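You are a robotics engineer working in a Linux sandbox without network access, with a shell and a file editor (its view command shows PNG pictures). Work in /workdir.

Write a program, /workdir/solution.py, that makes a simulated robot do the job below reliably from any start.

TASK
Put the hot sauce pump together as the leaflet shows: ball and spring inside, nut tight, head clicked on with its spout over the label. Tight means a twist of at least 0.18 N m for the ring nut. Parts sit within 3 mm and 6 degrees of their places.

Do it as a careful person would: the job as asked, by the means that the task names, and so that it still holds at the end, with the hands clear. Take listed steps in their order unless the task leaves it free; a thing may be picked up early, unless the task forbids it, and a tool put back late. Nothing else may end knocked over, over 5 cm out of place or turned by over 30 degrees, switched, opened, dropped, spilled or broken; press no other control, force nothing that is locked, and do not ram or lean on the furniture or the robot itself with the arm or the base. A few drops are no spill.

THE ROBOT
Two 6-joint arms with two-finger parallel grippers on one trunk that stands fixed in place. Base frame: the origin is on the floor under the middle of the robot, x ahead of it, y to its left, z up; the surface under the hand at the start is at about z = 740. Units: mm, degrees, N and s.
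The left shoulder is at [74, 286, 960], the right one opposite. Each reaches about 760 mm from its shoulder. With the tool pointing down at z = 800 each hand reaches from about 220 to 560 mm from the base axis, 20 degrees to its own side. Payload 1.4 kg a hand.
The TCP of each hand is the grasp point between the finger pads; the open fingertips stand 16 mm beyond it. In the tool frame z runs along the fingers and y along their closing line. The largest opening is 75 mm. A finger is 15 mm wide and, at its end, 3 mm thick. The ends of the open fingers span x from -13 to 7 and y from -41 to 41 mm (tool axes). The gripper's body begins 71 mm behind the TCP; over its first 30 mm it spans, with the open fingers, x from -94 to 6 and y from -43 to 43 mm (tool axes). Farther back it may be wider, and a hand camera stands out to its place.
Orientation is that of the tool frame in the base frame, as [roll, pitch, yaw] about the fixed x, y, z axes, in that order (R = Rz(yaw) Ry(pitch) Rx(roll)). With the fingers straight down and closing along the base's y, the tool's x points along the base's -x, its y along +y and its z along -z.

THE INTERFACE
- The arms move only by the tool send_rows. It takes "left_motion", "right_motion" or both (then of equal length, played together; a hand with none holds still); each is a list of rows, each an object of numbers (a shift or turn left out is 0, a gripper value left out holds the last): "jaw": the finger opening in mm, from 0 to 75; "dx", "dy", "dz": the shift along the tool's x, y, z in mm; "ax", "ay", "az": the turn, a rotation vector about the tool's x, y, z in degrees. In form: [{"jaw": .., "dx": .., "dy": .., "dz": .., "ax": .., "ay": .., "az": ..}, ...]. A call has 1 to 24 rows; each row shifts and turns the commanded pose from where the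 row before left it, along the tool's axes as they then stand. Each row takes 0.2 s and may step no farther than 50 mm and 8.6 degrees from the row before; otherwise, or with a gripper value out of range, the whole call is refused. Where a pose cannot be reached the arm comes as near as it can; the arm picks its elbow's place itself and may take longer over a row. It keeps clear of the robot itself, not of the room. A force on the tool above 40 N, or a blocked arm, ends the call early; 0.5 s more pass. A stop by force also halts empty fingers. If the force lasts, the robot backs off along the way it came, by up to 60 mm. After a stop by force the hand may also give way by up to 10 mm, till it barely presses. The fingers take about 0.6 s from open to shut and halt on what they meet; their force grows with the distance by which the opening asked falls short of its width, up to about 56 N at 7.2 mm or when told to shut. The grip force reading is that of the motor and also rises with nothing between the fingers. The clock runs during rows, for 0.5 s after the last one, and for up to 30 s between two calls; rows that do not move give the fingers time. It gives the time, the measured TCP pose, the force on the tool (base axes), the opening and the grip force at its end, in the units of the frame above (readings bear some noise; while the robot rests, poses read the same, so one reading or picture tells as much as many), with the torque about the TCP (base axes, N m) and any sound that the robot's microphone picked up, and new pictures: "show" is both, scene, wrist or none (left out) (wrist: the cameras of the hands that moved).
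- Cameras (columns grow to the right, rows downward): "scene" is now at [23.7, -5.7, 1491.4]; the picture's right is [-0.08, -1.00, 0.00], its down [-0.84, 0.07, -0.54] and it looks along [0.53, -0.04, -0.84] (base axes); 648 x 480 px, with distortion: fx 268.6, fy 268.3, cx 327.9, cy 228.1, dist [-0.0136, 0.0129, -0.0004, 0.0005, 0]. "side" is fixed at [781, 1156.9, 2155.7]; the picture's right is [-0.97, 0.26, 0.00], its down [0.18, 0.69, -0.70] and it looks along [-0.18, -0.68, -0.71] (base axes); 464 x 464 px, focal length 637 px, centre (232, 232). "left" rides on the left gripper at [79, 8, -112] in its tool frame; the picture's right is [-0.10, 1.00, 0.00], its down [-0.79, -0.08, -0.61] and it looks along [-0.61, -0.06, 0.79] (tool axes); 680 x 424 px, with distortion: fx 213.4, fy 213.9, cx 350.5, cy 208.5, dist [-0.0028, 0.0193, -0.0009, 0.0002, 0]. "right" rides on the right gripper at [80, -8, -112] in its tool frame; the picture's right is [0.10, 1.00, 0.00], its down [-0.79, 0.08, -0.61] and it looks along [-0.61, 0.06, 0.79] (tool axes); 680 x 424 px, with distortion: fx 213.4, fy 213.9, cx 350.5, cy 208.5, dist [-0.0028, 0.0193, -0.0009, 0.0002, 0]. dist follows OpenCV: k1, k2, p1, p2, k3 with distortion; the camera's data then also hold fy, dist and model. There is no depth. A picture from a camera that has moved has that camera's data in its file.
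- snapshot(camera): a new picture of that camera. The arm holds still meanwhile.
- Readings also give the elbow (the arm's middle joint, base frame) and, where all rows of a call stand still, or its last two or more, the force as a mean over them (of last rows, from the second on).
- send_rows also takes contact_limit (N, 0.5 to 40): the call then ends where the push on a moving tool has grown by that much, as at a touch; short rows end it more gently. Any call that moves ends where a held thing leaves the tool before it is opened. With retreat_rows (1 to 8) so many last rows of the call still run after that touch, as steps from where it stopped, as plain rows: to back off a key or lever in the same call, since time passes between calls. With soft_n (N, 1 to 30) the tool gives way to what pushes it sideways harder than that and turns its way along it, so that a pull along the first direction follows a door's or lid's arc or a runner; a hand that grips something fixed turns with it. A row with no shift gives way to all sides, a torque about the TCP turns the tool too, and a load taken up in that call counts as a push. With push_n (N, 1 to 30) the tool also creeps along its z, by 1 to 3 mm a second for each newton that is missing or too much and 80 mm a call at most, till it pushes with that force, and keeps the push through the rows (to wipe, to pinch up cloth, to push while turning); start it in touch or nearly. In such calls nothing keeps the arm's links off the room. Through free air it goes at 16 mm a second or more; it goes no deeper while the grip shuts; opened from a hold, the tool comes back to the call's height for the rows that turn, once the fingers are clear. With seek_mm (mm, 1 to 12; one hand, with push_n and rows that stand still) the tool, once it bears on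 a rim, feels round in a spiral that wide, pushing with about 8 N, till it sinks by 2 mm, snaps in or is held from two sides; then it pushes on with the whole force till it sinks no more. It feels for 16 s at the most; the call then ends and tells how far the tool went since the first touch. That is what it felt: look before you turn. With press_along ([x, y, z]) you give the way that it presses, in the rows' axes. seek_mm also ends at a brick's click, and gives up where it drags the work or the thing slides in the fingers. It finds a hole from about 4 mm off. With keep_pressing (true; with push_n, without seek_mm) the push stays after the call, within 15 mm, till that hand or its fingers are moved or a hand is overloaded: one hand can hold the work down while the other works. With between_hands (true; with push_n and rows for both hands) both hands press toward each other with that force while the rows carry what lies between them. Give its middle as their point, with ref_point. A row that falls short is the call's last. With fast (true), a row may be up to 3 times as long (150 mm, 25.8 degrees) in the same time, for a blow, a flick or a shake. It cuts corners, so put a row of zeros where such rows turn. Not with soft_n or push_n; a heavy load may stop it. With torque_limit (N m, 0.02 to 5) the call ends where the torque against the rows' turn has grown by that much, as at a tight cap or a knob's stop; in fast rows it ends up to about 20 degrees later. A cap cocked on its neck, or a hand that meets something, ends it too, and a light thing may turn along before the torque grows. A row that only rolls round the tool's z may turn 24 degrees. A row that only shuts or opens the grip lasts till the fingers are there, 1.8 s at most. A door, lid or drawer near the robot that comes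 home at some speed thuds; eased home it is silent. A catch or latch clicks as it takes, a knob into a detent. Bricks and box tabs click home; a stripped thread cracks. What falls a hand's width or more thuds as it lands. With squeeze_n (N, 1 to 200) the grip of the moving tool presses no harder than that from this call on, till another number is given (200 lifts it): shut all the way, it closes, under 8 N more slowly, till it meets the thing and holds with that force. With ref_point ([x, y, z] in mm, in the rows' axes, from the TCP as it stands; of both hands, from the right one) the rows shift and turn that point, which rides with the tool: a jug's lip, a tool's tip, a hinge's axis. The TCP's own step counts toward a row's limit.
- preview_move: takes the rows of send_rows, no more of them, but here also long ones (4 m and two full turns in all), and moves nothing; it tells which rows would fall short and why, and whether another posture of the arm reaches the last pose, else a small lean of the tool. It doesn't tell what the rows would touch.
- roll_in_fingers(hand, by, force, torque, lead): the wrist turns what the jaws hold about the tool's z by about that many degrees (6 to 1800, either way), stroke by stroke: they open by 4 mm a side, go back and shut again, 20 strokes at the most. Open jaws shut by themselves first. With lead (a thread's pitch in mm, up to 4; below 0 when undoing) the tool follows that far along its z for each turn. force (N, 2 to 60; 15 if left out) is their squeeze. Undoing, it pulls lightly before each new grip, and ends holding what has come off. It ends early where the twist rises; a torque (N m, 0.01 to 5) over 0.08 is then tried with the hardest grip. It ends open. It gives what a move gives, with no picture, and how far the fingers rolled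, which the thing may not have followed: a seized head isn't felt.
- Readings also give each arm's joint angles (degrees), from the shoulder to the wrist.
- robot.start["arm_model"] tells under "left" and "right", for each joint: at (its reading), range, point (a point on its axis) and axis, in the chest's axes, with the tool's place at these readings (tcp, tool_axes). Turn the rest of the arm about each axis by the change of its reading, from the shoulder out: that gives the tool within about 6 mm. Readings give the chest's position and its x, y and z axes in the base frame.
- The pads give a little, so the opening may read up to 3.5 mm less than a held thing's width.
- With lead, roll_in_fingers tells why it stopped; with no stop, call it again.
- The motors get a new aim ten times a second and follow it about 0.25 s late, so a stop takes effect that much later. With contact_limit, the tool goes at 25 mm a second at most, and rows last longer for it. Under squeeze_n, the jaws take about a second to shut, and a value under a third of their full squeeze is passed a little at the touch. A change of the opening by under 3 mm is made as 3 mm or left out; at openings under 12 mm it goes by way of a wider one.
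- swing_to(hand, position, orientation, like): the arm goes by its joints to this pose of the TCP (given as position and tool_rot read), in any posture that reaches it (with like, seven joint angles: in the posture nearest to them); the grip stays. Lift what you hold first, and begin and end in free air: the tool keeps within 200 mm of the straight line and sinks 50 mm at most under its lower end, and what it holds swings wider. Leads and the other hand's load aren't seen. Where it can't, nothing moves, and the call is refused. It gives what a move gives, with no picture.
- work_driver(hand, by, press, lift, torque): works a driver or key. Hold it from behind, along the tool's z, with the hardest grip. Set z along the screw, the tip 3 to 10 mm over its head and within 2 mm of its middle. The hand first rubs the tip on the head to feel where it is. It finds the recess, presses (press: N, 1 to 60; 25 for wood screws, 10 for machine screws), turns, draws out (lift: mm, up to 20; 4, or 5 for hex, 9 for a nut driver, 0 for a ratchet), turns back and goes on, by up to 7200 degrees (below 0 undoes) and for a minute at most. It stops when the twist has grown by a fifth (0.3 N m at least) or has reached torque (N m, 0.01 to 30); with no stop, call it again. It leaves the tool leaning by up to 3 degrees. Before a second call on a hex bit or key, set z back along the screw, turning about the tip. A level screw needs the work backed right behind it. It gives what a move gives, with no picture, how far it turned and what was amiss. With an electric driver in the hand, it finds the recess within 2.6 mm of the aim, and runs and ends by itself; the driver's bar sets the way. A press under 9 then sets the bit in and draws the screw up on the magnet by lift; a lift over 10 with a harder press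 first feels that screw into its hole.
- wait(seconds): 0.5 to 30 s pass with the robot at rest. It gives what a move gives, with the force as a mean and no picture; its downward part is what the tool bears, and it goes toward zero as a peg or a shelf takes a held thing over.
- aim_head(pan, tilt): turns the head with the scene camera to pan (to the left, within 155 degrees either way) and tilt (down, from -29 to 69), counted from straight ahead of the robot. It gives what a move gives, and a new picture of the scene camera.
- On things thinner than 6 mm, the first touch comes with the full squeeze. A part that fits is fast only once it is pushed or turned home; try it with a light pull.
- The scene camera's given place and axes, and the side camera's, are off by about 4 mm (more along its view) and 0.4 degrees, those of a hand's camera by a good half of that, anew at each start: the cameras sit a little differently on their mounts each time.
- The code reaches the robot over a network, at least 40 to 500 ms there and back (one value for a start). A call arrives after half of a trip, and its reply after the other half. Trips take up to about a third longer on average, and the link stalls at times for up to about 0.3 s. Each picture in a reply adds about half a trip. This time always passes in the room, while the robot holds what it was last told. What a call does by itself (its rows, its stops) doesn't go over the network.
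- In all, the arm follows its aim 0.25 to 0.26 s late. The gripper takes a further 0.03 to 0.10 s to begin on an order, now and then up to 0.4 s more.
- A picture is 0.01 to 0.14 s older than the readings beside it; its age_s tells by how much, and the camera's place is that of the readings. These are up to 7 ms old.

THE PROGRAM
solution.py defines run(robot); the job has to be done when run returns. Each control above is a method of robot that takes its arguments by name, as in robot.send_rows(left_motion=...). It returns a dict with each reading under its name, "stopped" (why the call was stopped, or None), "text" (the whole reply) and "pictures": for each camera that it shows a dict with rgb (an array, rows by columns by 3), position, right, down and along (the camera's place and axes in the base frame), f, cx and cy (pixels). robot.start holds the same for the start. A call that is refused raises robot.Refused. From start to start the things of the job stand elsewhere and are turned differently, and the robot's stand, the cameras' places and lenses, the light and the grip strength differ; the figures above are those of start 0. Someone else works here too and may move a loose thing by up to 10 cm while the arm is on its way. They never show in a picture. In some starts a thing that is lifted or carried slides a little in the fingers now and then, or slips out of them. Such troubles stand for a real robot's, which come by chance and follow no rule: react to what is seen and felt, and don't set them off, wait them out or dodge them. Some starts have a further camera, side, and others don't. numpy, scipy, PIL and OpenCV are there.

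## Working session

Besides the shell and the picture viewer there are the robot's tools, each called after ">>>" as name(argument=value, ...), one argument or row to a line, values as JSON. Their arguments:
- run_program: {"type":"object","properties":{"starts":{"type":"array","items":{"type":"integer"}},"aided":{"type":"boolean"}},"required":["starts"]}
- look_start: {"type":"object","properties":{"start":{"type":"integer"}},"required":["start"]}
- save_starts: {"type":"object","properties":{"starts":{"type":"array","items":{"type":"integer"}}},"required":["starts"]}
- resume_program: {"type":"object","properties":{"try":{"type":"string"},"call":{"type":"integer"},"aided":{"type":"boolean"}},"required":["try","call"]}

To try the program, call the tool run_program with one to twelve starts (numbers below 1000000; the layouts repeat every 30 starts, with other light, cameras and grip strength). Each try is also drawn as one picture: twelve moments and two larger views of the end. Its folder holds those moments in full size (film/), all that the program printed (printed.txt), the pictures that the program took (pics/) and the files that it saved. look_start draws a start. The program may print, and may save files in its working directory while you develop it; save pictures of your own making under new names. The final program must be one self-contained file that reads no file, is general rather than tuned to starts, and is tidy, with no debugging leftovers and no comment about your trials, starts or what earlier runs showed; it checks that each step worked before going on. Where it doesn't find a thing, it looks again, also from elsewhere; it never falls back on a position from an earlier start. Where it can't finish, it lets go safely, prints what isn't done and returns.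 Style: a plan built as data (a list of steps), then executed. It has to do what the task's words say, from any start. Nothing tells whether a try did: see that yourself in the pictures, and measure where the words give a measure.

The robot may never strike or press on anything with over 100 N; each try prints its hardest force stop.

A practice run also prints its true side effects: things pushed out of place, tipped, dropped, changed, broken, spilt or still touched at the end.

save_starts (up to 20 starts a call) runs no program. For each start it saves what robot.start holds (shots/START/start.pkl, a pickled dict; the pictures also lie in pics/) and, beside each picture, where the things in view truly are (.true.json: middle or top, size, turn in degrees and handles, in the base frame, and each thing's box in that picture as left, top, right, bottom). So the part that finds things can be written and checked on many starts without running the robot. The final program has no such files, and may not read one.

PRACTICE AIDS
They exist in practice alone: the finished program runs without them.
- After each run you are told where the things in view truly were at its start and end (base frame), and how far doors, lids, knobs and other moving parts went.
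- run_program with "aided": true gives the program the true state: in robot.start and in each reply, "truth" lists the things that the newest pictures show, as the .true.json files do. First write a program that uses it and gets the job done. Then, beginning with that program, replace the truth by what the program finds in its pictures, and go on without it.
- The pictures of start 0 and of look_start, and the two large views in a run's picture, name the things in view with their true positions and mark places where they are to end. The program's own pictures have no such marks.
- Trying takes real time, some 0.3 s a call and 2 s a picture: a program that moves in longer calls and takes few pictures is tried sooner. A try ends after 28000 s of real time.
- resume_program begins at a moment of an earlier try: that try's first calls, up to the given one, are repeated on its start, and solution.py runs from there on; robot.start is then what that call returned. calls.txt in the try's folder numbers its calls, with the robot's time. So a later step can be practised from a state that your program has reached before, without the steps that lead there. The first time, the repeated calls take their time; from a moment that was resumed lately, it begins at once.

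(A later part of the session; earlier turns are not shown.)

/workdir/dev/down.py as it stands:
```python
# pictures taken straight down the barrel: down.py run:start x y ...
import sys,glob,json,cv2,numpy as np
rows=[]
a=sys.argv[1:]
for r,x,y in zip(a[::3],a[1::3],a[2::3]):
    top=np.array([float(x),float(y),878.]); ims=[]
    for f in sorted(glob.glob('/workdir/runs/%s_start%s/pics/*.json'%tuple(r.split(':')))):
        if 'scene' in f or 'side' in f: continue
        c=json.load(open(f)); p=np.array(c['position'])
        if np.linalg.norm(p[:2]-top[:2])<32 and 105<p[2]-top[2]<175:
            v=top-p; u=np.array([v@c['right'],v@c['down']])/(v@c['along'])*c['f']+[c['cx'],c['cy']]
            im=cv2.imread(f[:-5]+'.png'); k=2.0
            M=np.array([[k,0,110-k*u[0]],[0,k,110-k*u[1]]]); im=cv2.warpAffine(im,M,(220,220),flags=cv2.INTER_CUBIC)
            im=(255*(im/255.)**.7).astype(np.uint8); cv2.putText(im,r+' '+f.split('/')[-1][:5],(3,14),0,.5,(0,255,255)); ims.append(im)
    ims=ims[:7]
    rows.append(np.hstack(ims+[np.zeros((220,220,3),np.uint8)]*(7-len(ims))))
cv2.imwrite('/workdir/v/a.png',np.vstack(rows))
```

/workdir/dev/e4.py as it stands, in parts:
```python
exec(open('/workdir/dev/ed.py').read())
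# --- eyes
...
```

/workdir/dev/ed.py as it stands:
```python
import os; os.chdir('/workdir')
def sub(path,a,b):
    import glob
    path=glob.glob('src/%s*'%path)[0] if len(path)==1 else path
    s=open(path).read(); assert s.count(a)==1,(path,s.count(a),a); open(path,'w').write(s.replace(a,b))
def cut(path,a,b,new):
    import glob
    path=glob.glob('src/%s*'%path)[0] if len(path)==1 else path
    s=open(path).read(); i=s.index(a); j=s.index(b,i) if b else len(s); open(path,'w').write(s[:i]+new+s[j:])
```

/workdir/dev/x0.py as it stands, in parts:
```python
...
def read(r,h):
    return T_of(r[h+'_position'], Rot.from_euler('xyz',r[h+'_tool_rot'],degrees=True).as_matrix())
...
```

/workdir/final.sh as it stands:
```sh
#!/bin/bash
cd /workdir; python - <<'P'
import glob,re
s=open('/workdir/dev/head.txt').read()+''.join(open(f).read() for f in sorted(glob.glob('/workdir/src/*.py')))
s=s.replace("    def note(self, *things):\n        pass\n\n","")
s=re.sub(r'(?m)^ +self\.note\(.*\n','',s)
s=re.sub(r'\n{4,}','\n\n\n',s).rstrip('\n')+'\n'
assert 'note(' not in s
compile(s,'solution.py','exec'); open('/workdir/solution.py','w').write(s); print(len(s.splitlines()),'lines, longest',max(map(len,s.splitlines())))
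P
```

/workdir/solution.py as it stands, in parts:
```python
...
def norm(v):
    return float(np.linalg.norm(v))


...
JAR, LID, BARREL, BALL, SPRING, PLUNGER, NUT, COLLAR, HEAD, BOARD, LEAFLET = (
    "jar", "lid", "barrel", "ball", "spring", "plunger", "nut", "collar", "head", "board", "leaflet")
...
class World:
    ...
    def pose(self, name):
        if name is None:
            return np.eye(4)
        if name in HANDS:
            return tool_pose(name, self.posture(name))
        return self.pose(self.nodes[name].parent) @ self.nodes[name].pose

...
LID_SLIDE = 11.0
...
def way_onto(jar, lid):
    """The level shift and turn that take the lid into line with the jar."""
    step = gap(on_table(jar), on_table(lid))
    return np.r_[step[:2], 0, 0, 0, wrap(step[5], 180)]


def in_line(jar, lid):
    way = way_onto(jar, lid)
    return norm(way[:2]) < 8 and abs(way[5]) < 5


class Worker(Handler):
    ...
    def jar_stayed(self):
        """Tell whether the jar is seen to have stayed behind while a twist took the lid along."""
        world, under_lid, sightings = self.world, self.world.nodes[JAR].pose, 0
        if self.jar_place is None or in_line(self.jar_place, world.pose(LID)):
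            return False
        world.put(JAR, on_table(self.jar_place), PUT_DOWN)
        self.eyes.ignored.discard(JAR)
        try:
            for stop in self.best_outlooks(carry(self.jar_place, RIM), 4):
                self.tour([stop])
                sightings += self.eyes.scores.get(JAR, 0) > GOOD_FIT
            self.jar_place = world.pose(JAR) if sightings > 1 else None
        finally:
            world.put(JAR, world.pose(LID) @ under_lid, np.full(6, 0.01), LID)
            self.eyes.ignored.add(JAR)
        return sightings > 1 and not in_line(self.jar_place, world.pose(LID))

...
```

```bash
cd /workdir; cut -c1-170 runs/068_start3037/out.txt | head -260
```

```text
    pic 1 l 
    pic 2 r 
    pic 3 l 
    pic 4 l 
    pic 5 l 
    pic 6 l 
    pic 7 l 
    pic 8 r 
    pic 9 r 
    pic 10 r 
  [16 1522s] found board [(482 -214 739 m0.51 s0.63), (475 -217 739 m0.53 s0.62), (482 -211 739 m0.53 s0.54), (458 -223 739 m0.54 s0.49)]
    pic 11 r 
    pic 12 r 
    pic 13 r 
    pic 14 r 
  [20 1537s] found board [(468 -212 739 m0.68 s0.65), (470 -211 739 m0.70 s0.52), (487 -231 740 m0.59 s0.25), (487 -231 740 m0.59 s0.22)]
  [20 1537s] best board (468 -212 739 m0.68 s0.65)
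  [20 1537s] found head [(363 296 740 m0.70 s0.69), (367 298 769 m0.45 s0.47 I), (361 297 769 m0.35 s0.24 I), (364 308 769 m0.31 s0.25 I), (363 300 769 m0.30 s0.24 I)]
  [20 1537s] best head (363 296 740 m0.70 s0.69)
    pic 15 l lid 0.45 plunger 0.40
  [23 1555s] lid 0.4537819036823163 [ 0.22 -0.14 -0.06 -0.99 -1.58  0.  ]
    pic 16 l lid 0.74 head 0.89 plunger 0.38
  [24 1558s] lid 0.7376981926326498 [ 0.14 -0.07 -0.02 -0.53 -1.02 -0.  ]
    pic 17 l lid 0.78 plunger 0.68
  [25 1561s] lid 0.776842938969457 [ 0.1  -0.06 -0.01 -0.41 -0.71 -0.  ]
  [25 1561s] square [ 0.    0.    3.39 -0.41 -0.71 -0.  ]
>>>> before jar_stayed lid [308, 53] z[845, 875] yaw-5.0 tilt0 | jar [309, 53] z[740, 853] yaw175.0 tilt0
>>>> after jar_stayed False None lid [308, 53] z[845, 875] yaw-5.0 tilt0 | jar [309, 53] z[740, 853] yaw175.0 tilt0
CKPT set call 25
>>>> set up lid [308, 53] z[845, 875] yaw-5.0 tilt0 | jar [309, 53] z[740, 853] yaw175.0 tilt0
===== tighten the ring nut
    pic 18 l lid 0.95 plunger 0.32
    pic 19 l lid 0.86 plunger 0.52
    pic 20 l lid 0.70 head 0.88 plunger 0.44
    pic 21 l lid 0.23 plunger 0.17
    pic 22 l lid 0.24 plunger 0.35
  [39 1599s] lid 0.24290110878214233 [-0. -0.  0. -0. -0.  0.]
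    pic 23 l lid 0.21 plunger 0.24
  [40 1604s] lid 0.2143867595587563 [-0. -0.  0. -0. -0.  0.]
    pic 24 r lid 0.27 plunger 0.24
  [44 1616s] lid 0.27011950528683976 [-0. -0.  0. -0. -0.  0.]
    pic 25 l lid 0.25 head 0.86 plunger 0.23
  [48 1626s] lid 0.24830897832120005 [-0. -0.  0. -0. -0.  0.]
    pic 26 r lid 0.32 plunger 0.15
  [51 1636s] lid 0.31759872633145103 [-0. -0.  0. -0. -0.  0.]
  !! TROUBLE the lid is not where it was @ give_lost < square_lid < tighten < carry_out < carry_out
tighten the ring nut: the lid is not where it was
  recover; truth: lid [335, 45] z[853, 883] yaw-50.0 tilt0 | jar [309, 53] z[740, 853] yaw175.0 tilt0 | nut [335, 45] z[869, 890] yaw28.0 tilt0 | head [331, 279] z[740, 7
    pic 27 r 
    pic 28 l 
    pic 29 r 
    pic 30 r board 0.67
    pic 31 r 
    pic 32 r 
  [64 1673s] found lid [(330 44 845 m0.46 s0.46), (343 72 844 m0.51 s0.40), (361 60 845 m0.46 s0.19), (358 60 845 m0.43 s0.16)]
    pic 33 r 
    pic 34 r 
    pic 35 r head 0.82
    pic 36 r 
  [68 1691s] found lid [(331 43 845 m0.48 s0.47), (339 70 844 m0.53 s0.41), (343 69 845 m0.44 s0.13), (358 54 845 m0.43 s0.12)]
  [68 1691s] best lid (331 43 845 m0.48 s0.53)
  [68 1691s] label vote 0.14619447546871048
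    pic 37 l lid 0.71 head 0.83 plunger 0.47
  [72 1718s] lid 0.7104362200707808 [-0.02  0.03 -0.    0.18  0.17  0.  ]
    pic 38 l lid 0.76 plunger 0.51
  [73 1722s] lid 0.7600353616142379 [-0.04  0.03 -0.    0.24  0.28  0.  ]
  [73 1722s] square [0.   0.   3.4  0.24 0.28 0.  ]
>>>> before jar_stayed lid [335, 45] z[853, 883] yaw-50.0 tilt0 | jar [309, 53] z[740, 853] yaw175.0 tilt0
    pic 39 l lid 0.38 jar 0.74
    pic 40 l lid 0.55 jar 0.74
    pic 41 r lid 0.61 jar 0.70 plunger 0.45
    pic 42 l lid 0.55 jar 0.68 plunger 0.55
>>>> after jar_stayed True [-25.92   8.35   0.     0.     0.    45.8 ] lid [335, 45] z[853, 883] yaw-50.0 tilt0 | jar [309, 53] z[740, 853] yaw175.0 tilt0
>>>> before return_lid lid [335, 45] z[853, 883] yaw-50.0 tilt0 | jar [309, 53] z[740, 853] yaw175.0 tilt0
    pic 43 l lid 0.66 plunger 0.52
    pic 44 l lid 0.70 plunger 0.43
    pic 45 l lid 0.68 plunger 0.42
    pic 46 l lid 0.62 head 0.89 plunger 0.48
>>>> after return_lid None [ 2.   -0.14  0.    0.    0.    0.43] lid [308, 54] z[845, 875] yaw-5.0 tilt0 | jar [309, 53] z[740, 853] yaw175.0 tilt0
    pic 47 l lid 0.39 plunger 0.33
  [96 1798s] lid 0.3932305811717821 [ 0.2   1.11 -1.04  7.95 -1.45 -0.  ]
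    pic 48 l lid 0.00 plunger 0.40
  [97 1802s] lid 0.0 [ 0.05  1.11 -1.02  7.98 -0.34 -0.  ]
    pic 49 l lid 0.30 head 0.86 plunger 0.24
  [98 1806s] lid 0.3005151285508189 [ 0.06  1.11 -1.03  8.   -0.45 -0.  ]
    pic 50 r lid 0.00 plunger 0.39
  [102 1817s] lid 0.0 [ 0.04  1.13 -1.05  8.1  -0.29 -0.  ]
    pic 51 r lid 0.27 plunger 0.30
  [103 1820s] lid 0.2698589258343623 [ 0.04  1.13 -1.05  8.1  -0.29 -0.  ]
  [103 1820s] square [ 0.    0.    9.03  8.1  -0.29 -0.  ]
>>>> before jar_stayed lid [308, 54] z[845, 875] yaw-5.0 tilt0 | jar [309, 53] z[740, 853] yaw175.0 tilt0
>>>> after jar_stayed False [ 1.45 -6.44  0.    0.    0.   -0.81] lid [308, 54] z[845, 875] yaw-5.0 tilt0 | jar [309, 53] z[740, 853] yaw175.0 tilt0
>>>> before slide_lid lid [308, 54] z[845, 875] yaw-5.0 tilt0 | jar [309, 53] z[740, 853] yaw175.0 tilt0
    pic 52 l lid 0.50 plunger 0.29
    pic 53 l lid 0.57 plunger 0.36
    pic 54 l lid 0.45 plunger 0.40
    pic 55 l lid 0.57 plunger 0.36
>>>> after slide_lid None [ 2.11 -4.67  0.    0.    0.   -0.05] lid [308, 53] z[845, 875] yaw-5.0 tilt0 | jar [309, 53] z[740, 853] yaw175.0 tilt0
    pic 56 l lid 0.77 plunger 0.62
  [118 1868s] lid 0.7731366613837978 [-0.06  0.12 -0.01  0.83  0.42 -0.  ]
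    pic 57 r lid 0.60 plunger 0.36
  [122 1879s] lid 0.596927830675313 [-0.03  0.03 -0.    0.24  0.24  0.  ]
  [122 1879s] square [ 0.    0.   -1.01  0.24  0.24  0.  ]
>>>> before jar_stayed lid [308, 53] z[845, 875] yaw-5.0 tilt0 | jar [309, 53] z[740, 853] yaw175.0 tilt0
>>>> after jar_stayed False [ 1.17 -1.31  0.    0.    0.    0.22] lid [308, 53] z[845, 875] yaw-5.0 tilt0 | jar [309, 53] z[740, 853] yaw175.0 tilt0
    pic 58 l lid 0.96 plunger 0.39
    pic 59 l lid 0.90 plunger 0.48
    pic 60 l lid 0.70 head 0.86 plunger 0.50
    pic 61 l lid 0.70 head 0.87 plunger 0.51
    pic 62 l lid 0.24 plunger 0.27
    pic 63 l lid 0.00 head 0.84 plunger 0.44
  [140 1930s] lid 0.0 [-0.27  0.01 -0.06  0.07  1.92  0.  ]
    pic 64 l lid 0.15 plunger 0.65
  [141 1933s] lid 0.14853400261239935 [-0.05 -0.14 -0.02 -1.01  0.35 -0.  ]
    pic 65 r lid 0.68 plunger 0.39
  [145 1944s] lid 0.6806327238014399 [-0.07 -0.11 -0.01 -0.8   0.54 -0.  ]
    pic 66 l lid 0.59 plunger 0.49
  [149 1957s] lid 0.5896113519671965 [-0.05 -0.06 -0.01 -0.44  0.38 -0.  ]
  [149 1957s] square [ 0.    0.    6.69 -0.44  0.38 -0.  ]
>>>> before jar_stayed lid [313, 54] z[853, 883] yaw-18.0 tilt0 | jar [309, 53] z[740, 853] yaw175.0 tilt0
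    pic 67 r lid 0.63 jar 0.76 plunger 0.57
    pic 68 l lid 0.60 jar 0.66 plunger 0.53
    pic 69 l lid 0.56 jar 0.63 head 0.84 plunger 0.52
    pic 70 r lid 0.53 jar 0.74
>>>> after jar_stayed True [-3.96 -1.47  0.    0.    0.   13.17] lid [313, 54] z[853, 883] yaw-18.0 tilt0 | jar [309, 53] z[740, 853] yaw175.0 tilt0
>>>> before return_lid lid [313, 54] z[853, 883] yaw-18.0 tilt0 | jar [309, 53] z[740, 853] yaw175.0 tilt0
    pic 71 l lid 0.77 plunger 0.54
    pic 72 l lid 0.76 plunger 0.44
    pic 73 l lid 0.77 plunger 0.46
    pic 74 l lid 0.77 plunger 0.25
>>>> after return_lid None [-0.09 -0.52  0.    0.    0.    0.21] lid [309, 54] z[845, 875] yaw-5.0 tilt0 | jar [309, 53] z[740, 853] yaw175.0 tilt0
    pic 75 l lid 0.72 head 0.82 plunger 0.47
  [175 2042s] lid 0.7179678339006575 [-0.05 -0.02 -0.   -0.17  0.37 -0.  ]
    pic 76 l lid 0.77 plunger 0.66
  [176 2045s] lid 0.7721171401009294 [-0.03 -0.02 -0.   -0.13  0.23 -0.  ]
  [176 2045s] square [ 0.    0.    0.39 -0.13  0.23  0.  ]
>>>> before jar_stayed lid [309, 54] z[845, 875] yaw-5.0 tilt0 | jar [309, 53] z[740, 853] yaw175.0 tilt0
>>>> after jar_stayed False [-0.91 -3.08  0.    0.    0.    0.28] lid [309, 54] z[845, 875] yaw-5.0 tilt0 | jar [309, 53] z[740, 853] yaw175.0 tilt0
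    pic 77 l lid 0.91 plunger 0.48
    pic 78 l lid 0.82 plunger 0.42
    pic 79 l lid 0.70 head 0.86 plunger 0.43
   STOPPED roll_in_fingers the twist at the wrist rose to the torque asked for
  [183 2078s] turned 1.0 16.0 
    pic 80 l lid 0.70 head 0.85 plunger 0.51
   STOPPED roll_in_fingers the twist at the wrist rose to the torque asked for
  [187 2098s] turned 2.0 16.0 
    pic 81 l lid 0.86 plunger 0.43
    pic 82 l lid 0.96 plunger 0.41
  TRUTH jar [309, 53] z[740, 853] yaw175.0 tilt0 | nut [309, 53] z[861, 882] yaw71.0 tilt0 cpu 42
CKPT 8 call 191
===== see that the lid has stayed down
    pic 83 l lid 0.41 plunger 0.36
  [192 2112s] lid 0.4055217581328441 [ 0.21  1.06 -0.97  7.63 -1.48 -0.  ]
    pic 84 l lid 0.00 plunger 0.45
  [193 2116s] lid 0.0 [ 0.09  1.08 -0.97  7.76 -0.67 -0.  ]
    pic 85 r lid 0.53 plunger 0.04
  [197 2127s] lid 0.5281891008878998 [ 0.11  1.05 -0.93  7.57 -0.8  -0.  ]
    pic 86 l lid 0.00 head 0.86 plunger 0.24
  [201 2138s] lid 0.0 [ 0.11  1.06 -0.93  7.59 -0.8  -0.  ]
    pic 87 r lid 0.31 plunger 0.34
  [204 2148s] lid 0.30810354887342445 [ 0.11  1.06 -0.93  7.59 -0.8  -0.  ]
  [204 2148s] square [ 0.    0.    6.93  7.59 -0.8  -0.  ]
>>>> before jar_stayed lid [309, 53] z[845, 875] yaw-5.0 tilt0 | jar [309, 53] z[740, 853] yaw175.0 tilt0
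>>>> after jar_stayed False [ 1.71 -3.13  0.    0.    0.   -0.41] lid [309, 53] z[845, 875] yaw-5.0 tilt0 | jar [309, 53] z[740, 853] yaw175.0 tilt0
>>>> before slide_lid lid [309, 53] z[845, 875] yaw-5.0 tilt0 | jar [309, 53] z[740, 853] yaw175.0 tilt0
    pic 88 l lid 0.52 plunger 0.26
    pic 89 l lid 0.43 plunger 0.41
    pic 90 l lid 0.43 plunger 0.41
    pic 91 l lid 0.57 plunger 0.36
>>>> after slide_lid None [ 2.99 -1.97  0.    0.    0.   -0.21] lid [308, 53] z[845, 875] yaw-5.0 tilt0 | jar [309, 53] z[740, 853] yaw175.0 tilt0
    pic 92 l lid 0.94 plunger 0.40
  [219 2196s] lid 0.9371265738540767 [ 0.04  0.04 -0.    0.29 -0.26 -0.  ]
    pic 93 l lid 0.78 plunger 0.67
  [220 2198s] lid 0.7772416520751063 [ 0.01  0.07 -0.    0.48 -0.05 -0.  ]
  [220 2198s] square [ 0.    0.   -2.07  0.48 -0.05 -0.  ]
>>>> before jar_stayed lid [308, 53] z[845, 875] yaw-5.0 tilt0 | jar [309, 53] z[740, 853] yaw175.0 tilt0
>>>> after jar_stayed False [ 0.68 -0.16  0.    0.    0.   -0.43] lid [308, 53] z[845, 875] yaw-5.0 tilt0 | jar [309, 53] z[740, 853] yaw175.0 tilt0
  TRUTH jar [309, 53] z[740, 853] yaw175.0 tilt0 cpu 4
CKPT 9 call 220
>>>> result lid [308, 53] z[845, 875] yaw-5.0 tilt0 | jar [309, 53] z[740, 853] yaw175.0 tilt0
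```

```bash
cd /workdir && python - <<'E'
exec(open('/workdir/dev/ed.py').read())
sub('m','''            self.jar_place = world.pose(JAR) if sightings > 1 else None
''','''            if sightings > 1:
                self.jar_place = world.pose(JAR)
''')
sub('m','''def in_line(jar, lid):
    way = way_onto(jar, lid)
    return norm(way[:2]) < 8 and abs(way[5]) < 5
''','''def in_line(jar, lid):
    """Whether the lid is so nearly over the jar that sliding it would seat it."""
    way = way_onto(jar, lid)
    return norm(way[:2]) < LID_SLIDE and abs(way[5]) < 5
''')
E
./final.sh && python dev/lint.py; mkdir -p bak/20 && cp -r src solution.py bak/20/ && md5sum solution.py && diff bak/19/solution.py solution.py
```

```text
2830 lines, longest 129
local edges {'eye'}
local depth {'eye'}
local floors {'free'}
271f54b3a81b71377413e9d2f4b04f80  solution.py
2320a2321
> LID_HOP = 10.0          # lifted this far, a lid that lies on the jar's rim is clear of it
2358a2360,2371
> def way_onto(jar, lid):
>     """The level shift and turn that take the lid into line with the jar."""
>     step = gap(on_table(jar), on_table(lid))
>     return np.r_[step[:2], 0, 0, 0, wrap(step[5], 180)]
> 
> 
> def in_line(jar, lid):
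>     """Whether the lid is so nearly over the jar that sliding it would seat it."""
>     way = way_onto(jar, lid)
>     return norm(way[:2]) < LID_SLIDE and abs(way[5]) < 5
> 
> 
2363a2377
>         self.jar_place = None           # where the jar stood at the nut's latest twist, until the lid is seen to be down
2573a2588
>         self.jar_place = self.world.pose(JAR)
2612c2627,2628
<         """Screw the nut down until its twist stops the fingers twice running; if it binds early, back it off."""
---
>         """Screw the nut down until its twist stops the fingers twice running; if it binds early, back it off.
>         Where the full twist is not reached, the lid may have come up, and is seen to before the next one."""
2616a2633,2634
>         if self.jar_place is not None:
>             self.square_lid()
2625a2644,2647
>             if last and not stops:
>                 self.withdraw(hand)
>                 self.square_lid()
>                 self.reach_nut(hand, heading)
2649a2672,2707
>     def jar_stayed(self):
>         """Tell whether the jar is seen to have stayed behind while a twist took the lid along."""
>         world, under_lid, sightings = self.world, self.world.nodes[JAR].pose, 0
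>         if self.jar_place is None or in_line(self.jar_place, world.pose(LID)):
>             return False
>         world.put(JAR, on_table(self.jar_place), PUT_DOWN)
>         self.eyes.ignored.discard(JAR)
>         try:
>             for stop in self.best_outlooks(carry(self.jar_place, RIM), 4):
>                 self.tour([stop])
>                 sightings += self.eyes.scores.get(JAR, 0) > GOOD_FIT
>             if sightings > 1:
>                 self.jar_place = world.pose(JAR)
>         finally:
>             world.put(JAR, world.pose(LID) @ under_lid, np.full(6, 0.01), LID)
>             self.eyes.ignored.add(JAR)
>         return sightings > 1 and not in_line(self.jar_place, world.pose(LID))
> 
>     def return_lid(self):
>         """Lift the lid a little by the nut, bring it into line with the jar and press it in."""
>         rig, world, (hand, heading) = self.rig, self.world, self.nut_hand()
>         way = way_onto(self.jar_place, world.pose(LID))
>         heading -= way[5] / 2
>         self.reach_nut(hand, heading)
>         self.centre_on_nut(hand, heading)
>         start = rig.target(hand)
>         rig.set_jaw(hand, 0, squeeze_n=2 * NUT_SQUEEZE)
>         rig.ease(hand, moved(start, LID_HOP * Z), pace=2, shake=0.4, fade=4)
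>         rig.ease(hand, moved(nudged(start, way), LID_HOP * Z), pace=6, shake=0.7, fade=8)
>         rig.ease(hand, moved(nudged(start, way), -BLOCKED * Z), pace=1.5, shake=0.9, fade=10, force=-LID_PRESS * Z)
>         rig.goal[hand] = world.posture(hand)
>         rig.ease(hand, rig.target(hand), shake=0.4, fade=4)
>         rig.set_jaw(hand, OPEN)
>         world.put(LID, seat_under(self.jar_place), PUT_DOWN)
>         self.withdraw(hand)
> 
2651,2652c2709,2710
<         """Make sure that the lid is still down in the jar. One with an edge on the rim is slid toward its lower side;
<         one that lies level but seems too high is slid each way once, for an edge to drop in."""
---
>         """Make sure that the lid is still down in the jar. One that has swung round is brought back; one with an edge on
>         the rim is slid toward its lower side; one that seems too high is slid each way once, for an edge to drop in."""
2661c2719,2721
<             if angle_between(lid[:3, 2], Z) > LID_LEAN:
---
>             if self.jar_stayed():
>                 self.return_lid()
>             elif angle_between(lid[:3, 2], Z) > LID_LEAN:
2666a2727
>                 self.jar_place = None
```

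>>> run_program(
  starts=[3067,3030,3032,3034,3036,3038],
  aided=false,
)

```text
start 3067: the program ran to its end; ended at 1599 s after 530 calls; force stops 0; side effects: none; picture: runs/069_start3067/film.png
truly, at the start (base frame, mm): steel sauce jar middle [633.0, -53.0, 796.0], turned -175.0 degrees; pump lid middle [704.0, 198.0, 755.0], turned 98.0 degrees; pump barrel middle [406.0, -117.0, 792.0], turned -60.0 degrees; valve ball middle [433.0, -51.0, 747.0], turned -170.0 degrees; pump spring middle [520.0, -505.0, 760.0], turned -70.0 degrees; pump plunger middle [448.0, -349.0, 780.0], turned -141.0 degrees; portion collar middle [453.0, 198.0, 747.0], turned -36.0 degrees; ring nut middle [652.0, -505.0, 750.0], turned 9.0 degrees; spout head middle [544.0, 154.0, 754.0], turned 17.0 degrees; drying board middle [488.0, -212.0, 762.0], turned -92.0 degrees
truly, at the end (base frame, mm): steel sauce jar middle [326.0, 44.0, 796.0], turned 175.0 degrees; pump lid middle [326.0, 44.0, 860.0], turned -6.0 degrees; portion collar middle [326.0, 44.0, 889.0], turned -63.0 degrees; ring nut middle [326.0, 44.0, 871.0], turned 69.0 degrees; spout head middle [330.0, 86.0, 928.0], turned 174.0 degrees; drying board middle [488.0, -212.0, 762.0], turned -92.0 degrees
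The pump is together.

start 3030: the program ran to its end; ended at 1253 s after 422 calls; force stops 0; side effects: none; picture: runs/069_start3030/film.png
truly, at the start (base frame, mm): steel sauce jar middle [456.0, -98.0, 796.0], turned -112.0 degrees; pump lid middle [542.0, 109.0, 755.0], turned -93.0 degrees; pump barrel middle [659.0, -187.0, 792.0], turned -21.0 degrees; valve ball middle [645.0, -344.0, 747.0], turned -3.0 degrees; pump spring middle [558.0, -310.0, 774.0], turned -128.0 degrees; pump plunger middle [664.0, -69.0, 780.0], turned -120.0 degrees; portion collar middle [360.0, 44.0, 747.0], turned -41.0 degrees; ring nut middle [320.0, -330.0, 750.0], turned 137.0 degrees; spout head middle [432.0, 227.0, 754.0], turned -85.0 degrees; drying board middle [536.0, -291.0, 762.0], turned -99.0 degrees
truly, at the end (base frame, mm): steel sauce jar middle [328.0, -63.0, 796.0], turned -114.0 degrees; pump lid middle [328.0, -63.0, 860.0], turned -114.0 degrees; pump barrel middle [327.0, -63.0, 826.0], turned 9.0 degrees; pump spring middle [327.0, -64.0, 825.0], turned -109.0 degrees; pump plunger middle [328.0, -63.0, 885.0], turned -128.0 degrees; portion collar middle [327.0, -63.0, 889.0], turned -7.0 degrees; ring nut middle [328.0, -63.0, 871.0], turned -151.0 degrees; spout head middle [288.0, -46.0, 925.0], turned -113.0 degrees; drying board middle [536.0, -291.0, 762.0], turned -99.0 degrees
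click the head on: there is no free way for the left arm
The pump is together.

start 3032: the program ran to its end; ended at 1271 s after 413 calls; force stops 0; side effects: none; picture: runs/069_start3032/film.png
truly, at the start (base frame, mm): steel sauce jar middle [568.0, 6.0, 796.0], turned 32.0 degrees; pump lid middle [374.0, -48.0, 755.0], turned -86.0 degrees; pump barrel middle [259.0, -193.0, 792.0], turned 95.0 degrees; valve ball middle [349.0, -268.0, 761.0], turned -26.0 degrees; pump spring middle [416.0, -194.0, 774.0], turned -132.0 degrees; pump plunger middle [353.0, -395.0, 780.0], turned 76.0 degrees; portion collar middle [386.0, 54.0, 747.0], turned -96.0 degrees; ring nut middle [533.0, -423.0, 750.0], turned -32.0 degrees; spout head middle [556.0, 259.0, 754.0], turned -15.0 degrees; drying board middle [345.0, -229.0, 762.0], turned -100.0 degrees
truly, at the end (base frame, mm): steel sauce jar middle [314.0, 57.0, 796.0], turned 30.0 degrees; pump lid middle [314.0, 57.0, 860.0], turned -151.0 degrees; portion collar middle [314.0, 57.0, 889.0], turned -74.0 degrees; ring nut middle [314.0, 57.0, 871.0], turned 27.0 degrees; spout head middle [335.0, 20.0, 926.0], turned 29.0 degrees; drying board middle [345.0, -229.0, 762.0], turned -100.0 degrees
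The pump is together.

start 3034: the program ran to its end; ended at 1280 s after 399 calls; force stops 0; side effects: none; picture: runs/069_start3034/film.png
truly, at the start (base frame, mm): steel sauce jar middle [346.0, -123.0, 796.0], turned 90.0 degrees; pump lid middle [429.0, 75.0, 755.0], turned -80.0 degrees; pump barrel middle [603.0, 16.0, 792.0], turned 9.0 degrees; valve ball middle [354.0, -239.0, 747.0], turned 27.0 degrees; pump spring middle [592.0, -144.0, 760.0], turned 52.0 degrees; pump plunger middle [399.0, -29.0, 780.0], turned 169.0 degrees; portion collar middle [506.0, -52.0, 747.0], turned -179.0 degrees; ring nut middle [423.0, -511.0, 750.0], turned 74.0 degrees; spout head middle [583.0, 296.0, 754.0], turned 8.0 degrees; drying board middle [470.0, -280.0, 762.0], turned -90.0 degrees
truly, at the end (base frame, mm): steel sauce jar middle [346.0, -123.0, 796.0], turned 90.0 degrees; pump lid middle [346.0, -123.0, 860.0], turned -91.0 degrees; pump plunger middle [346.0, -123.0, 885.0], turned 122.0 degrees; portion collar middle [346.0, -123.0, 889.0], turned 149.0 degrees; ring nut middle [346.0, -123.0, 871.0], turned 123.0 degrees; spout head middle [389.0, -123.0, 926.0], turned 89.0 degrees; drying board middle [470.0, -280.0, 762.0], turned -90.0 degrees
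put the spring into the barrel: the spring is not where it was
The pump is together.

start 3036: the program ran to its end; ended at 1242 s after 394 calls; force stops 0; side effects: none; picture: runs/069_start3036/film.png
truly, at the start (base frame, mm): steel sauce jar middle [538.0, -7.0, 796.0], turned -92.0 degrees; pump lid middle [581.0, 166.0, 755.0], turned -156.0 degrees; pump barrel middle [429.0, -224.0, 792.0], turned 179.0 degrees; valve ball middle [553.0, -314.0, 747.0], turned 143.0 degrees; pump spring middle [511.0, -274.0, 760.0], turned -25.0 degrees; pump plunger middle [405.0, -86.0, 780.0], turned 8.0 degrees; portion collar middle [573.0, 351.0, 747.0], turned -71.0 degrees; ring nut middle [637.0, -176.0, 750.0], turned -169.0 degrees; spout head middle [498.0, 352.0, 754.0], turned 173.0 degrees; drying board middle [520.0, -180.0, 762.0], turned -90.0 degrees
truly, at the end (base frame, mm): steel sauce jar middle [301.0, -9.0, 796.0], turned -92.0 degrees; pump lid middle [301.0, -9.0, 860.0], turned 87.0 degrees; portion collar middle [300.0, -9.0, 889.0], turned -129.0 degrees; ring nut middle [301.0, -9.0, 871.0], turned -141.0 degrees; spout head middle [258.0, -8.0, 926.0], turned -93.0 degrees
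The pump is together.

start 3038: the program ran to its end; ended at 1612 s after 515 calls; force stops 1, the hardest at 40 N; side effects: none; picture: runs/069_start3038/film.png
truly, at the start (base frame, mm): steel sauce jar middle [437.0, -117.0, 796.0], turned -90.0 degrees; pump lid middle [337.0, 84.0, 755.0], turned -110.0 degrees; pump barrel middle [527.0, -306.0, 792.0], turned 90.0 degrees; valve ball middle [558.0, -584.0, 747.0], turned -84.0 degrees; pump spring middle [410.0, -469.0, 760.0], turned 172.0 degrees; pump plunger middle [588.0, -277.0, 780.0], turned 151.0 degrees; portion collar middle [665.0, -15.0, 747.0], turned -173.0 degrees; ring nut middle [448.0, -231.0, 750.0], turned -95.0 degrees; spout head middle [633.0, 103.0, 754.0], turned -66.0 degrees; drying board middle [536.0, -402.0, 762.0], turned -85.0 degrees
truly, at the end (base frame, mm): steel sauce jar middle [299.0, -47.0, 796.0], turned -89.0 degrees; pump lid middle [300.0, -46.0, 860.0], turned -89.0 degrees; pump barrel middle [300.0, -46.0, 826.0], turned 134.0 degrees; pump spring middle [301.0, -47.0, 825.0], turned -113.0 degrees; pump plunger middle [300.0, -47.0, 885.0], turned -167.0 degrees; portion collar middle [300.0, -46.0, 889.0], turned -143.0 degrees; ring nut middle [300.0, -46.0, 871.0], turned -69.0 degrees; spout head middle [257.0, -47.0, 926.0], turned -89.0 degrees; drying board middle [536.0, -402.0, 762.0], turned -85.0 degrees; red tape gun middle [379.0, 709.0, 769.0], turned 10.0 degrees
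turn the spout over the label: the lid does not go down into the jar
The pump is together.
```

```bash
cd /workdir && python dev/down.py 069:3067 326 44 069:3030 328 -63 069:3032 314 57 069:3034 346 -123 069:3036 301 -9 069:3038 299 -47; for d in runs/069_start*; do echo -n "$(basename $d): "; awk '{if($4=="roll_in_fingers") printf "%s(%.0fs) ", $1, $2-p; p=$2}' $d/calls.txt; echo; done
```

```text
069_start3030: 308(15s) 312(15s) 
069_start3032: 330(15s) 334(14s) 
069_start3034: 296(16s) 300(14s) 
069_start3036: 319(16s) 325(14s) 
069_start3038: 291(16s) 297(15s) 
069_start3067: 420(17s) 424(15s) 
```

View /workdir/v/a.png

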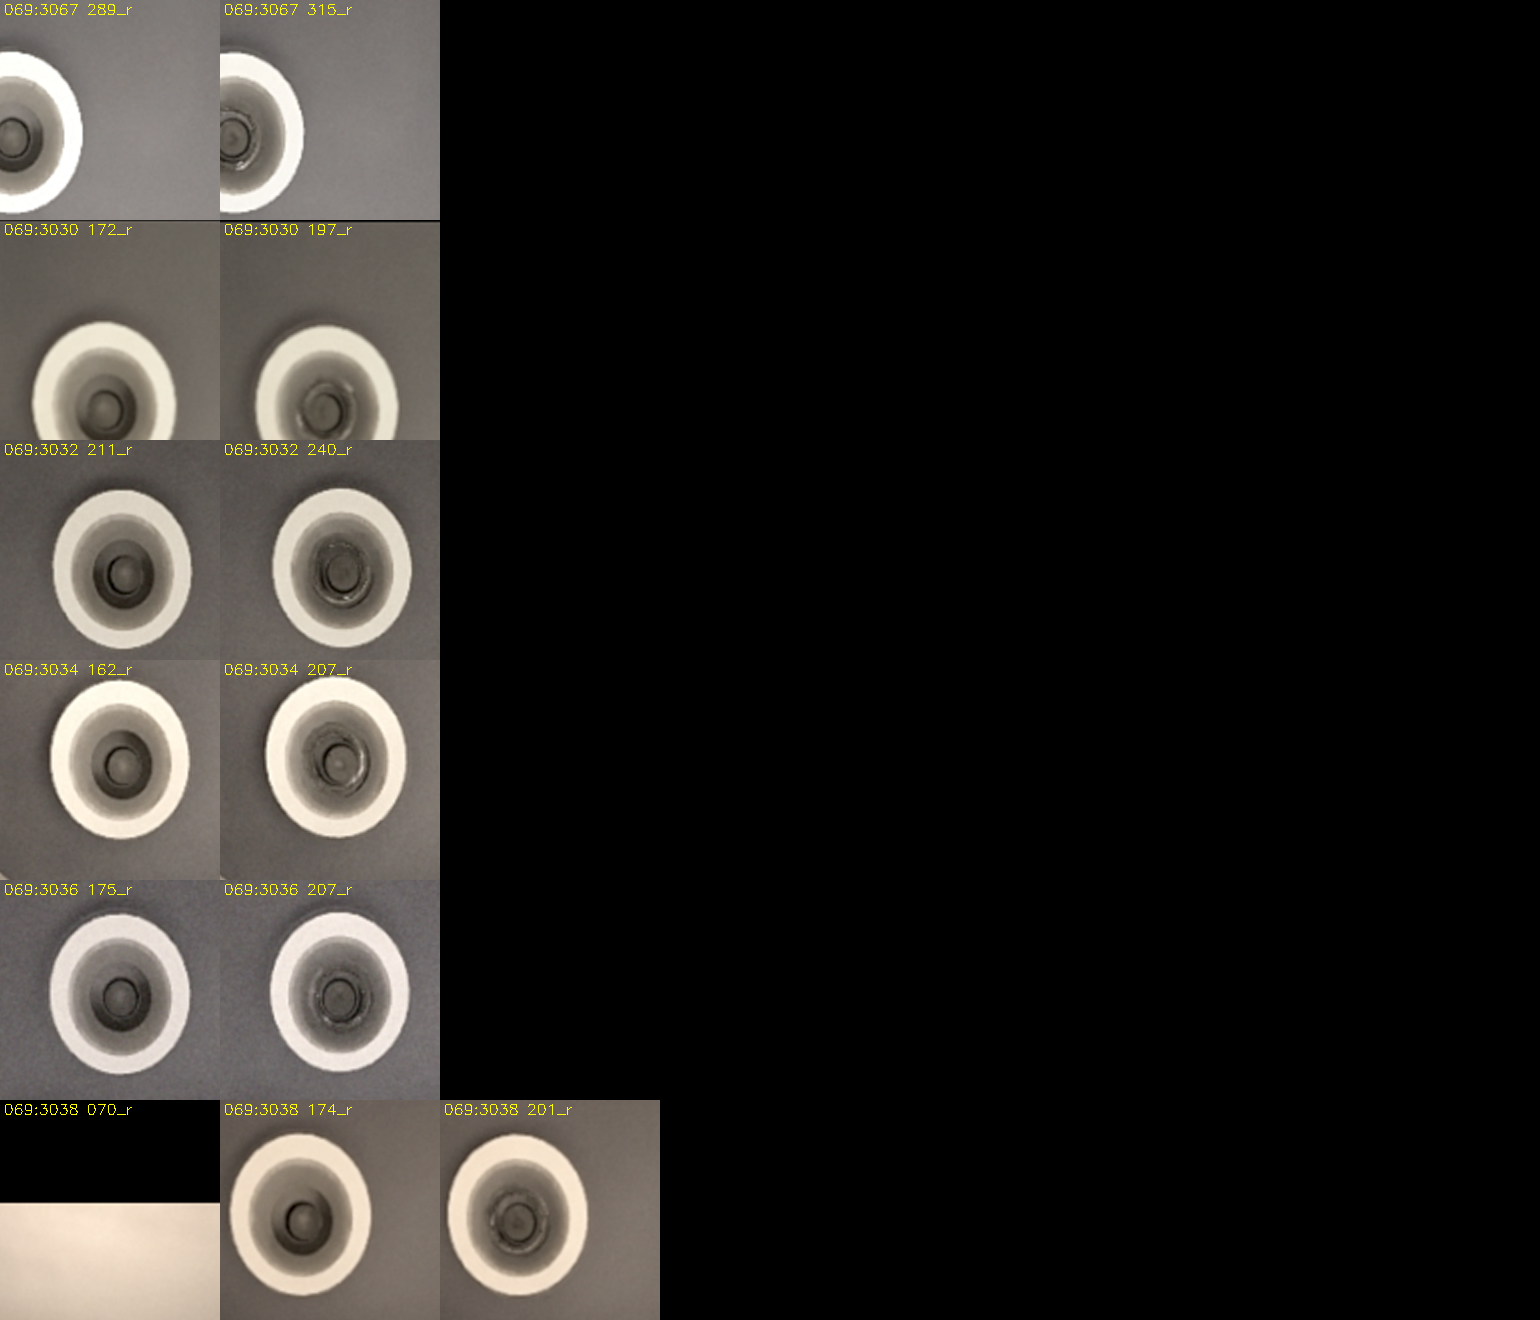

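View /workdir/runs/069_start3038/film.png

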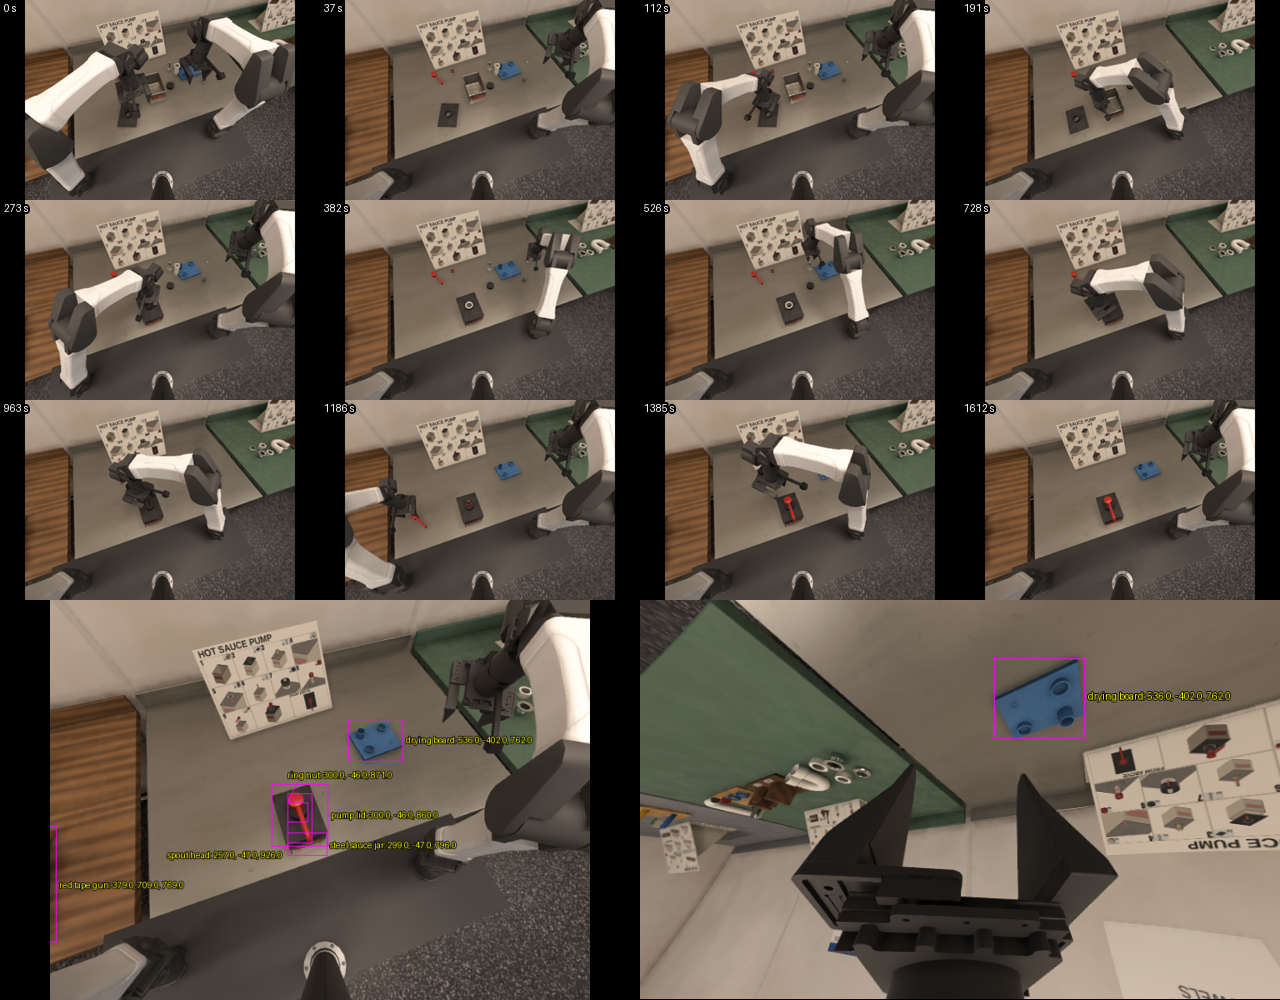

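>>> run_program(
  starts=[3040,3041,3044,3047,3049,3052],
  aided=false,
)

```text
start 3040: the program ran to its end; ended at 1435 s after 456 calls; force stops 0; side effects: none; picture: runs/070_start3040/film.png
truly, at the start (base frame, mm): steel sauce jar middle [554.0, -85.0, 796.0], turned -168.0 degrees; pump lid middle [431.0, 203.0, 755.0], turned -14.0 degrees; pump barrel middle [406.0, -483.0, 792.0], turned -72.0 degrees; valve ball middle [568.0, -345.0, 747.0], turned 65.0 degrees; pump spring middle [339.0, -31.0, 760.0], turned -33.0 degrees; pump plunger middle [399.0, -147.0, 751.0], turned 130.0 degrees; portion collar middle [416.0, -28.0, 747.0], turned 170.0 degrees; ring nut middle [246.0, -229.0, 750.0], turned -72.0 degrees; spout head middle [604.0, 109.0, 754.0], turned 70.0 degrees; drying board middle [467.0, -291.0, 762.0], turned -87.0 degrees
truly, at the end (base frame, mm): steel sauce jar middle [306.0, -64.0, 796.0], turned -171.0 degrees; pump lid middle [306.0, -64.0, 860.0], turned -172.0 degrees; pump plunger middle [306.0, -65.0, 885.0], turned -102.0 degrees; portion collar middle [306.0, -64.0, 889.0], turned -115.0 degrees; ring nut middle [306.0, -64.0, 871.0], turned 138.0 degrees; spout head middle [300.0, -22.0, 926.0], turned -172.0 degrees; drying board middle [467.0, -291.0, 762.0], turned -87.0 degrees
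The pump is together.

start 3041: the program ran to its end; ended at 1394 s after 408 calls; force stops 0; side effects: none; picture: runs/070_start3041/film.png
truly, at the start (base frame, mm): steel sauce jar middle [489.0, -141.0, 796.0], turned 17.0 degrees; pump lid middle [500.0, 65.0, 755.0], turned -112.0 degrees; pump barrel middle [362.0, -37.0, 792.0], turned -54.0 degrees; valve ball middle [392.0, -359.0, 747.0], turned 151.0 degrees; pump spring middle [629.0, -304.0, 774.0], turned -40.0 degrees; pump plunger middle [606.0, -146.0, 780.0], turned 77.0 degrees; portion collar middle [348.0, -167.0, 747.0], turned -157.0 degrees; ring nut middle [396.0, -519.0, 750.0], turned 1.0 degrees; spout head middle [443.0, 233.0, 754.0], turned 76.0 degrees; drying board middle [576.0, -344.0, 762.0], turned -71.0 degrees
truly, at the end (base frame, mm): steel sauce jar middle [317.0, -62.0, 796.0], turned 15.0 degrees; pump lid middle [317.0, -61.0, 860.0], turned -165.0 degrees; portion collar middle [317.0, -62.0, 889.0], turned -30.0 degrees; ring nut middle [317.0, -61.0, 871.0], turned 71.0 degrees; spout head middle [328.0, -102.0, 926.0], turned 16.0 degrees; drying board middle [575.0, -343.0, 762.0], turned -70.0 degrees
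The pump is together.

start 3044: the program ran to its end; ended at 1381 s after 453 calls; force stops 0; side effects: none; picture: runs/070_start3044/film.png
truly, at the start (base frame, mm): steel sauce jar middle [472.0, -49.0, 796.0], turned -92.0 degrees; pump lid middle [345.0, 133.0, 755.0], turned -38.0 degrees; pump barrel middle [555.0, -391.0, 792.0], turned 29.0 degrees; valve ball middle [390.0, -399.0, 747.0], turned 135.0 degrees; pump spring middle [452.0, -353.0, 751.0], turned -5.0 degrees; pump plunger middle [380.0, -180.0, 780.0], turned 8.0 degrees; portion collar middle [386.0, 307.0, 747.0], turned -43.0 degrees; spout head middle [558.0, 275.0, 754.0], turned 8.0 degrees; drying board middle [473.0, -239.0, 762.0], turned -88.0 degrees
truly, at the end (base frame, mm): steel sauce jar middle [315.0, -64.0, 796.0], turned -93.0 degrees; pump lid middle [315.0, -64.0, 860.0], turned -93.0 degrees; portion collar middle [315.0, -64.0, 889.0], turned -95.0 degrees; ring nut middle [315.0, -64.0, 871.0], turned 9.0 degrees; spout head middle [273.0, -61.0, 926.0], turned -93.0 degrees; drying board middle [473.0, -239.0, 762.0], turned -88.0 degrees
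put the lid on the jar: the lid is not where it was
The pump is together.

start 3047: the program ran to its end; ended at 1493 s after 491 calls; force stops 0; side effects: none; picture: runs/070_start3047/film.png
truly, at the start (base frame, mm): steel sauce jar middle [511.0, -22.0, 796.0], turned -3.0 degrees; pump lid middle [594.0, 153.0, 755.0], turned -101.0 degrees; pump barrel middle [483.0, -387.0, 792.0], turned 108.0 degrees; valve ball middle [533.0, -375.0, 747.0], turned -78.0 degrees; pump spring middle [596.0, -224.0, 774.0], turned -71.0 degrees; pump plunger middle [394.0, -113.0, 780.0], turned 32.0 degrees; portion collar middle [445.0, 161.0, 747.0], turned -2.0 degrees; ring nut middle [388.0, -199.0, 750.0], turned 0.0 degrees; spout head middle [313.0, -13.0, 754.0], turned -29.0 degrees; drying board middle [610.0, -217.0, 762.0], turned -116.0 degrees
truly, at the end (base frame, mm): steel sauce jar middle [298.0, 36.0, 796.0], turned -7.0 degrees; pump lid middle [298.0, 37.0, 860.0], turned 173.0 degrees; pump plunger middle [297.0, 37.0, 885.0], turned -25.0 degrees; portion collar middle [297.0, 37.0, 889.0], turned -28.0 degrees; ring nut middle [298.0, 37.0, 871.0], turned 29.0 degrees; spout head middle [292.0, -5.0, 926.0], turned -7.0 degrees
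bring the jar within reach: the left arm stopped: stopped in row 9 (left hand): the held thing left the tool; the commanded pose is now the measured one
bring the jar within reach: the fingers do not get round the plunger
bring the jar within reach: the jar is not where it was
The pump is together.

start 3049: the program ran to its end; ended at 2242 s after 682 calls; force stops 0; side effects: none; picture: runs/070_start3049/film.png
truly, at the start (base frame, mm): steel sauce jar middle [462.0, -58.0, 796.0], turned -95.0 degrees; pump lid middle [571.0, 221.0, 755.0], turned 179.0 degrees; pump barrel middle [346.0, -160.0, 792.0], turned -114.0 degrees; valve ball middle [439.0, -467.0, 747.0], turned 95.0 degrees; pump spring middle [465.0, -419.0, 760.0], turned -110.0 degrees; pump plunger middle [392.0, -438.0, 780.0], turned 112.0 degrees; portion collar middle [343.0, 32.0, 747.0], turned 43.0 degrees; ring nut middle [218.0, -191.0, 750.0], turned 3.0 degrees; spout head middle [598.0, -40.0, 754.0], turned 8.0 degrees; drying board middle [470.0, -280.0, 762.0], turned -90.0 degrees
truly, at the end (base frame, mm): steel sauce jar middle [314.0, -37.0, 796.0], turned -94.0 degrees; pump lid middle [314.0, -38.0, 860.0], turned 86.0 degrees; pump plunger middle [314.0, -38.0, 885.0], turned 176.0 degrees; portion collar middle [314.0, -38.0, 889.0], turned 138.0 degrees; ring nut middle [314.0, -38.0, 871.0], turned 17.0 degrees; spout head middle [272.0, -35.0, 926.0], turned -94.0 degrees; drying board middle [470.0, -280.0, 762.0], turned -90.0 degrees
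set the ring nut on the neck: the right arm stopped: stopped in row 5 (right hand): the held thing left the tool; the commanded pose is now the measured one
see that the lid has stayed down: the lid does not go down into the jar
click the head on: the left arm stopped: stopped in row 14 (left hand): the held thing left the tool; the commanded pose is now the measured one
The pump is together.

start 3052: the program ran to its end; ended at 1613 s after 460 calls; force stops 0; side effects: none; picture: runs/070_start3052/film.png
truly, at the start (base frame, mm): steel sauce jar middle [513.0, -154.0, 796.0], turned 8.0 degrees; pump lid middle [532.0, 60.0, 755.0], turned -73.0 degrees; pump barrel middle [383.0, -117.0, 792.0], turned 71.0 degrees; valve ball middle [440.0, -432.0, 747.0], turned -120.0 degrees; pump spring middle [553.0, -316.0, 774.0], turned 35.0 degrees; pump plunger middle [490.0, -525.0, 780.0], turned -130.0 degrees; portion collar middle [649.0, -97.0, 747.0], turned 148.0 degrees; ring nut middle [537.0, -455.0, 750.0], turned -89.0 degrees; spout head middle [659.0, -251.0, 754.0], turned -33.0 degrees; drying board middle [520.0, -330.0, 762.0], turned -90.0 degrees
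truly, at the end (base frame, mm): steel sauce jar middle [306.0, -71.0, 796.0], turned 7.0 degrees; pump lid middle [306.0, -71.0, 860.0], turned -173.0 degrees; pump plunger middle [306.0, -71.0, 885.0], turned -61.0 degrees; portion collar middle [306.0, -71.0, 889.0], turned -180.0 degrees; ring nut middle [306.0, -71.0, 871.0], turned -8.0 degrees; spout head middle [312.0, -113.0, 926.0], turned 8.0 degrees; drying board middle [520.0, -330.0, 762.0], turned -90.0 degrees; red tape gun middle [379.0, 759.0, 769.0], turned 10.0 degrees
put the spring into the barrel: the spring is not where it was
The pump is together.
```

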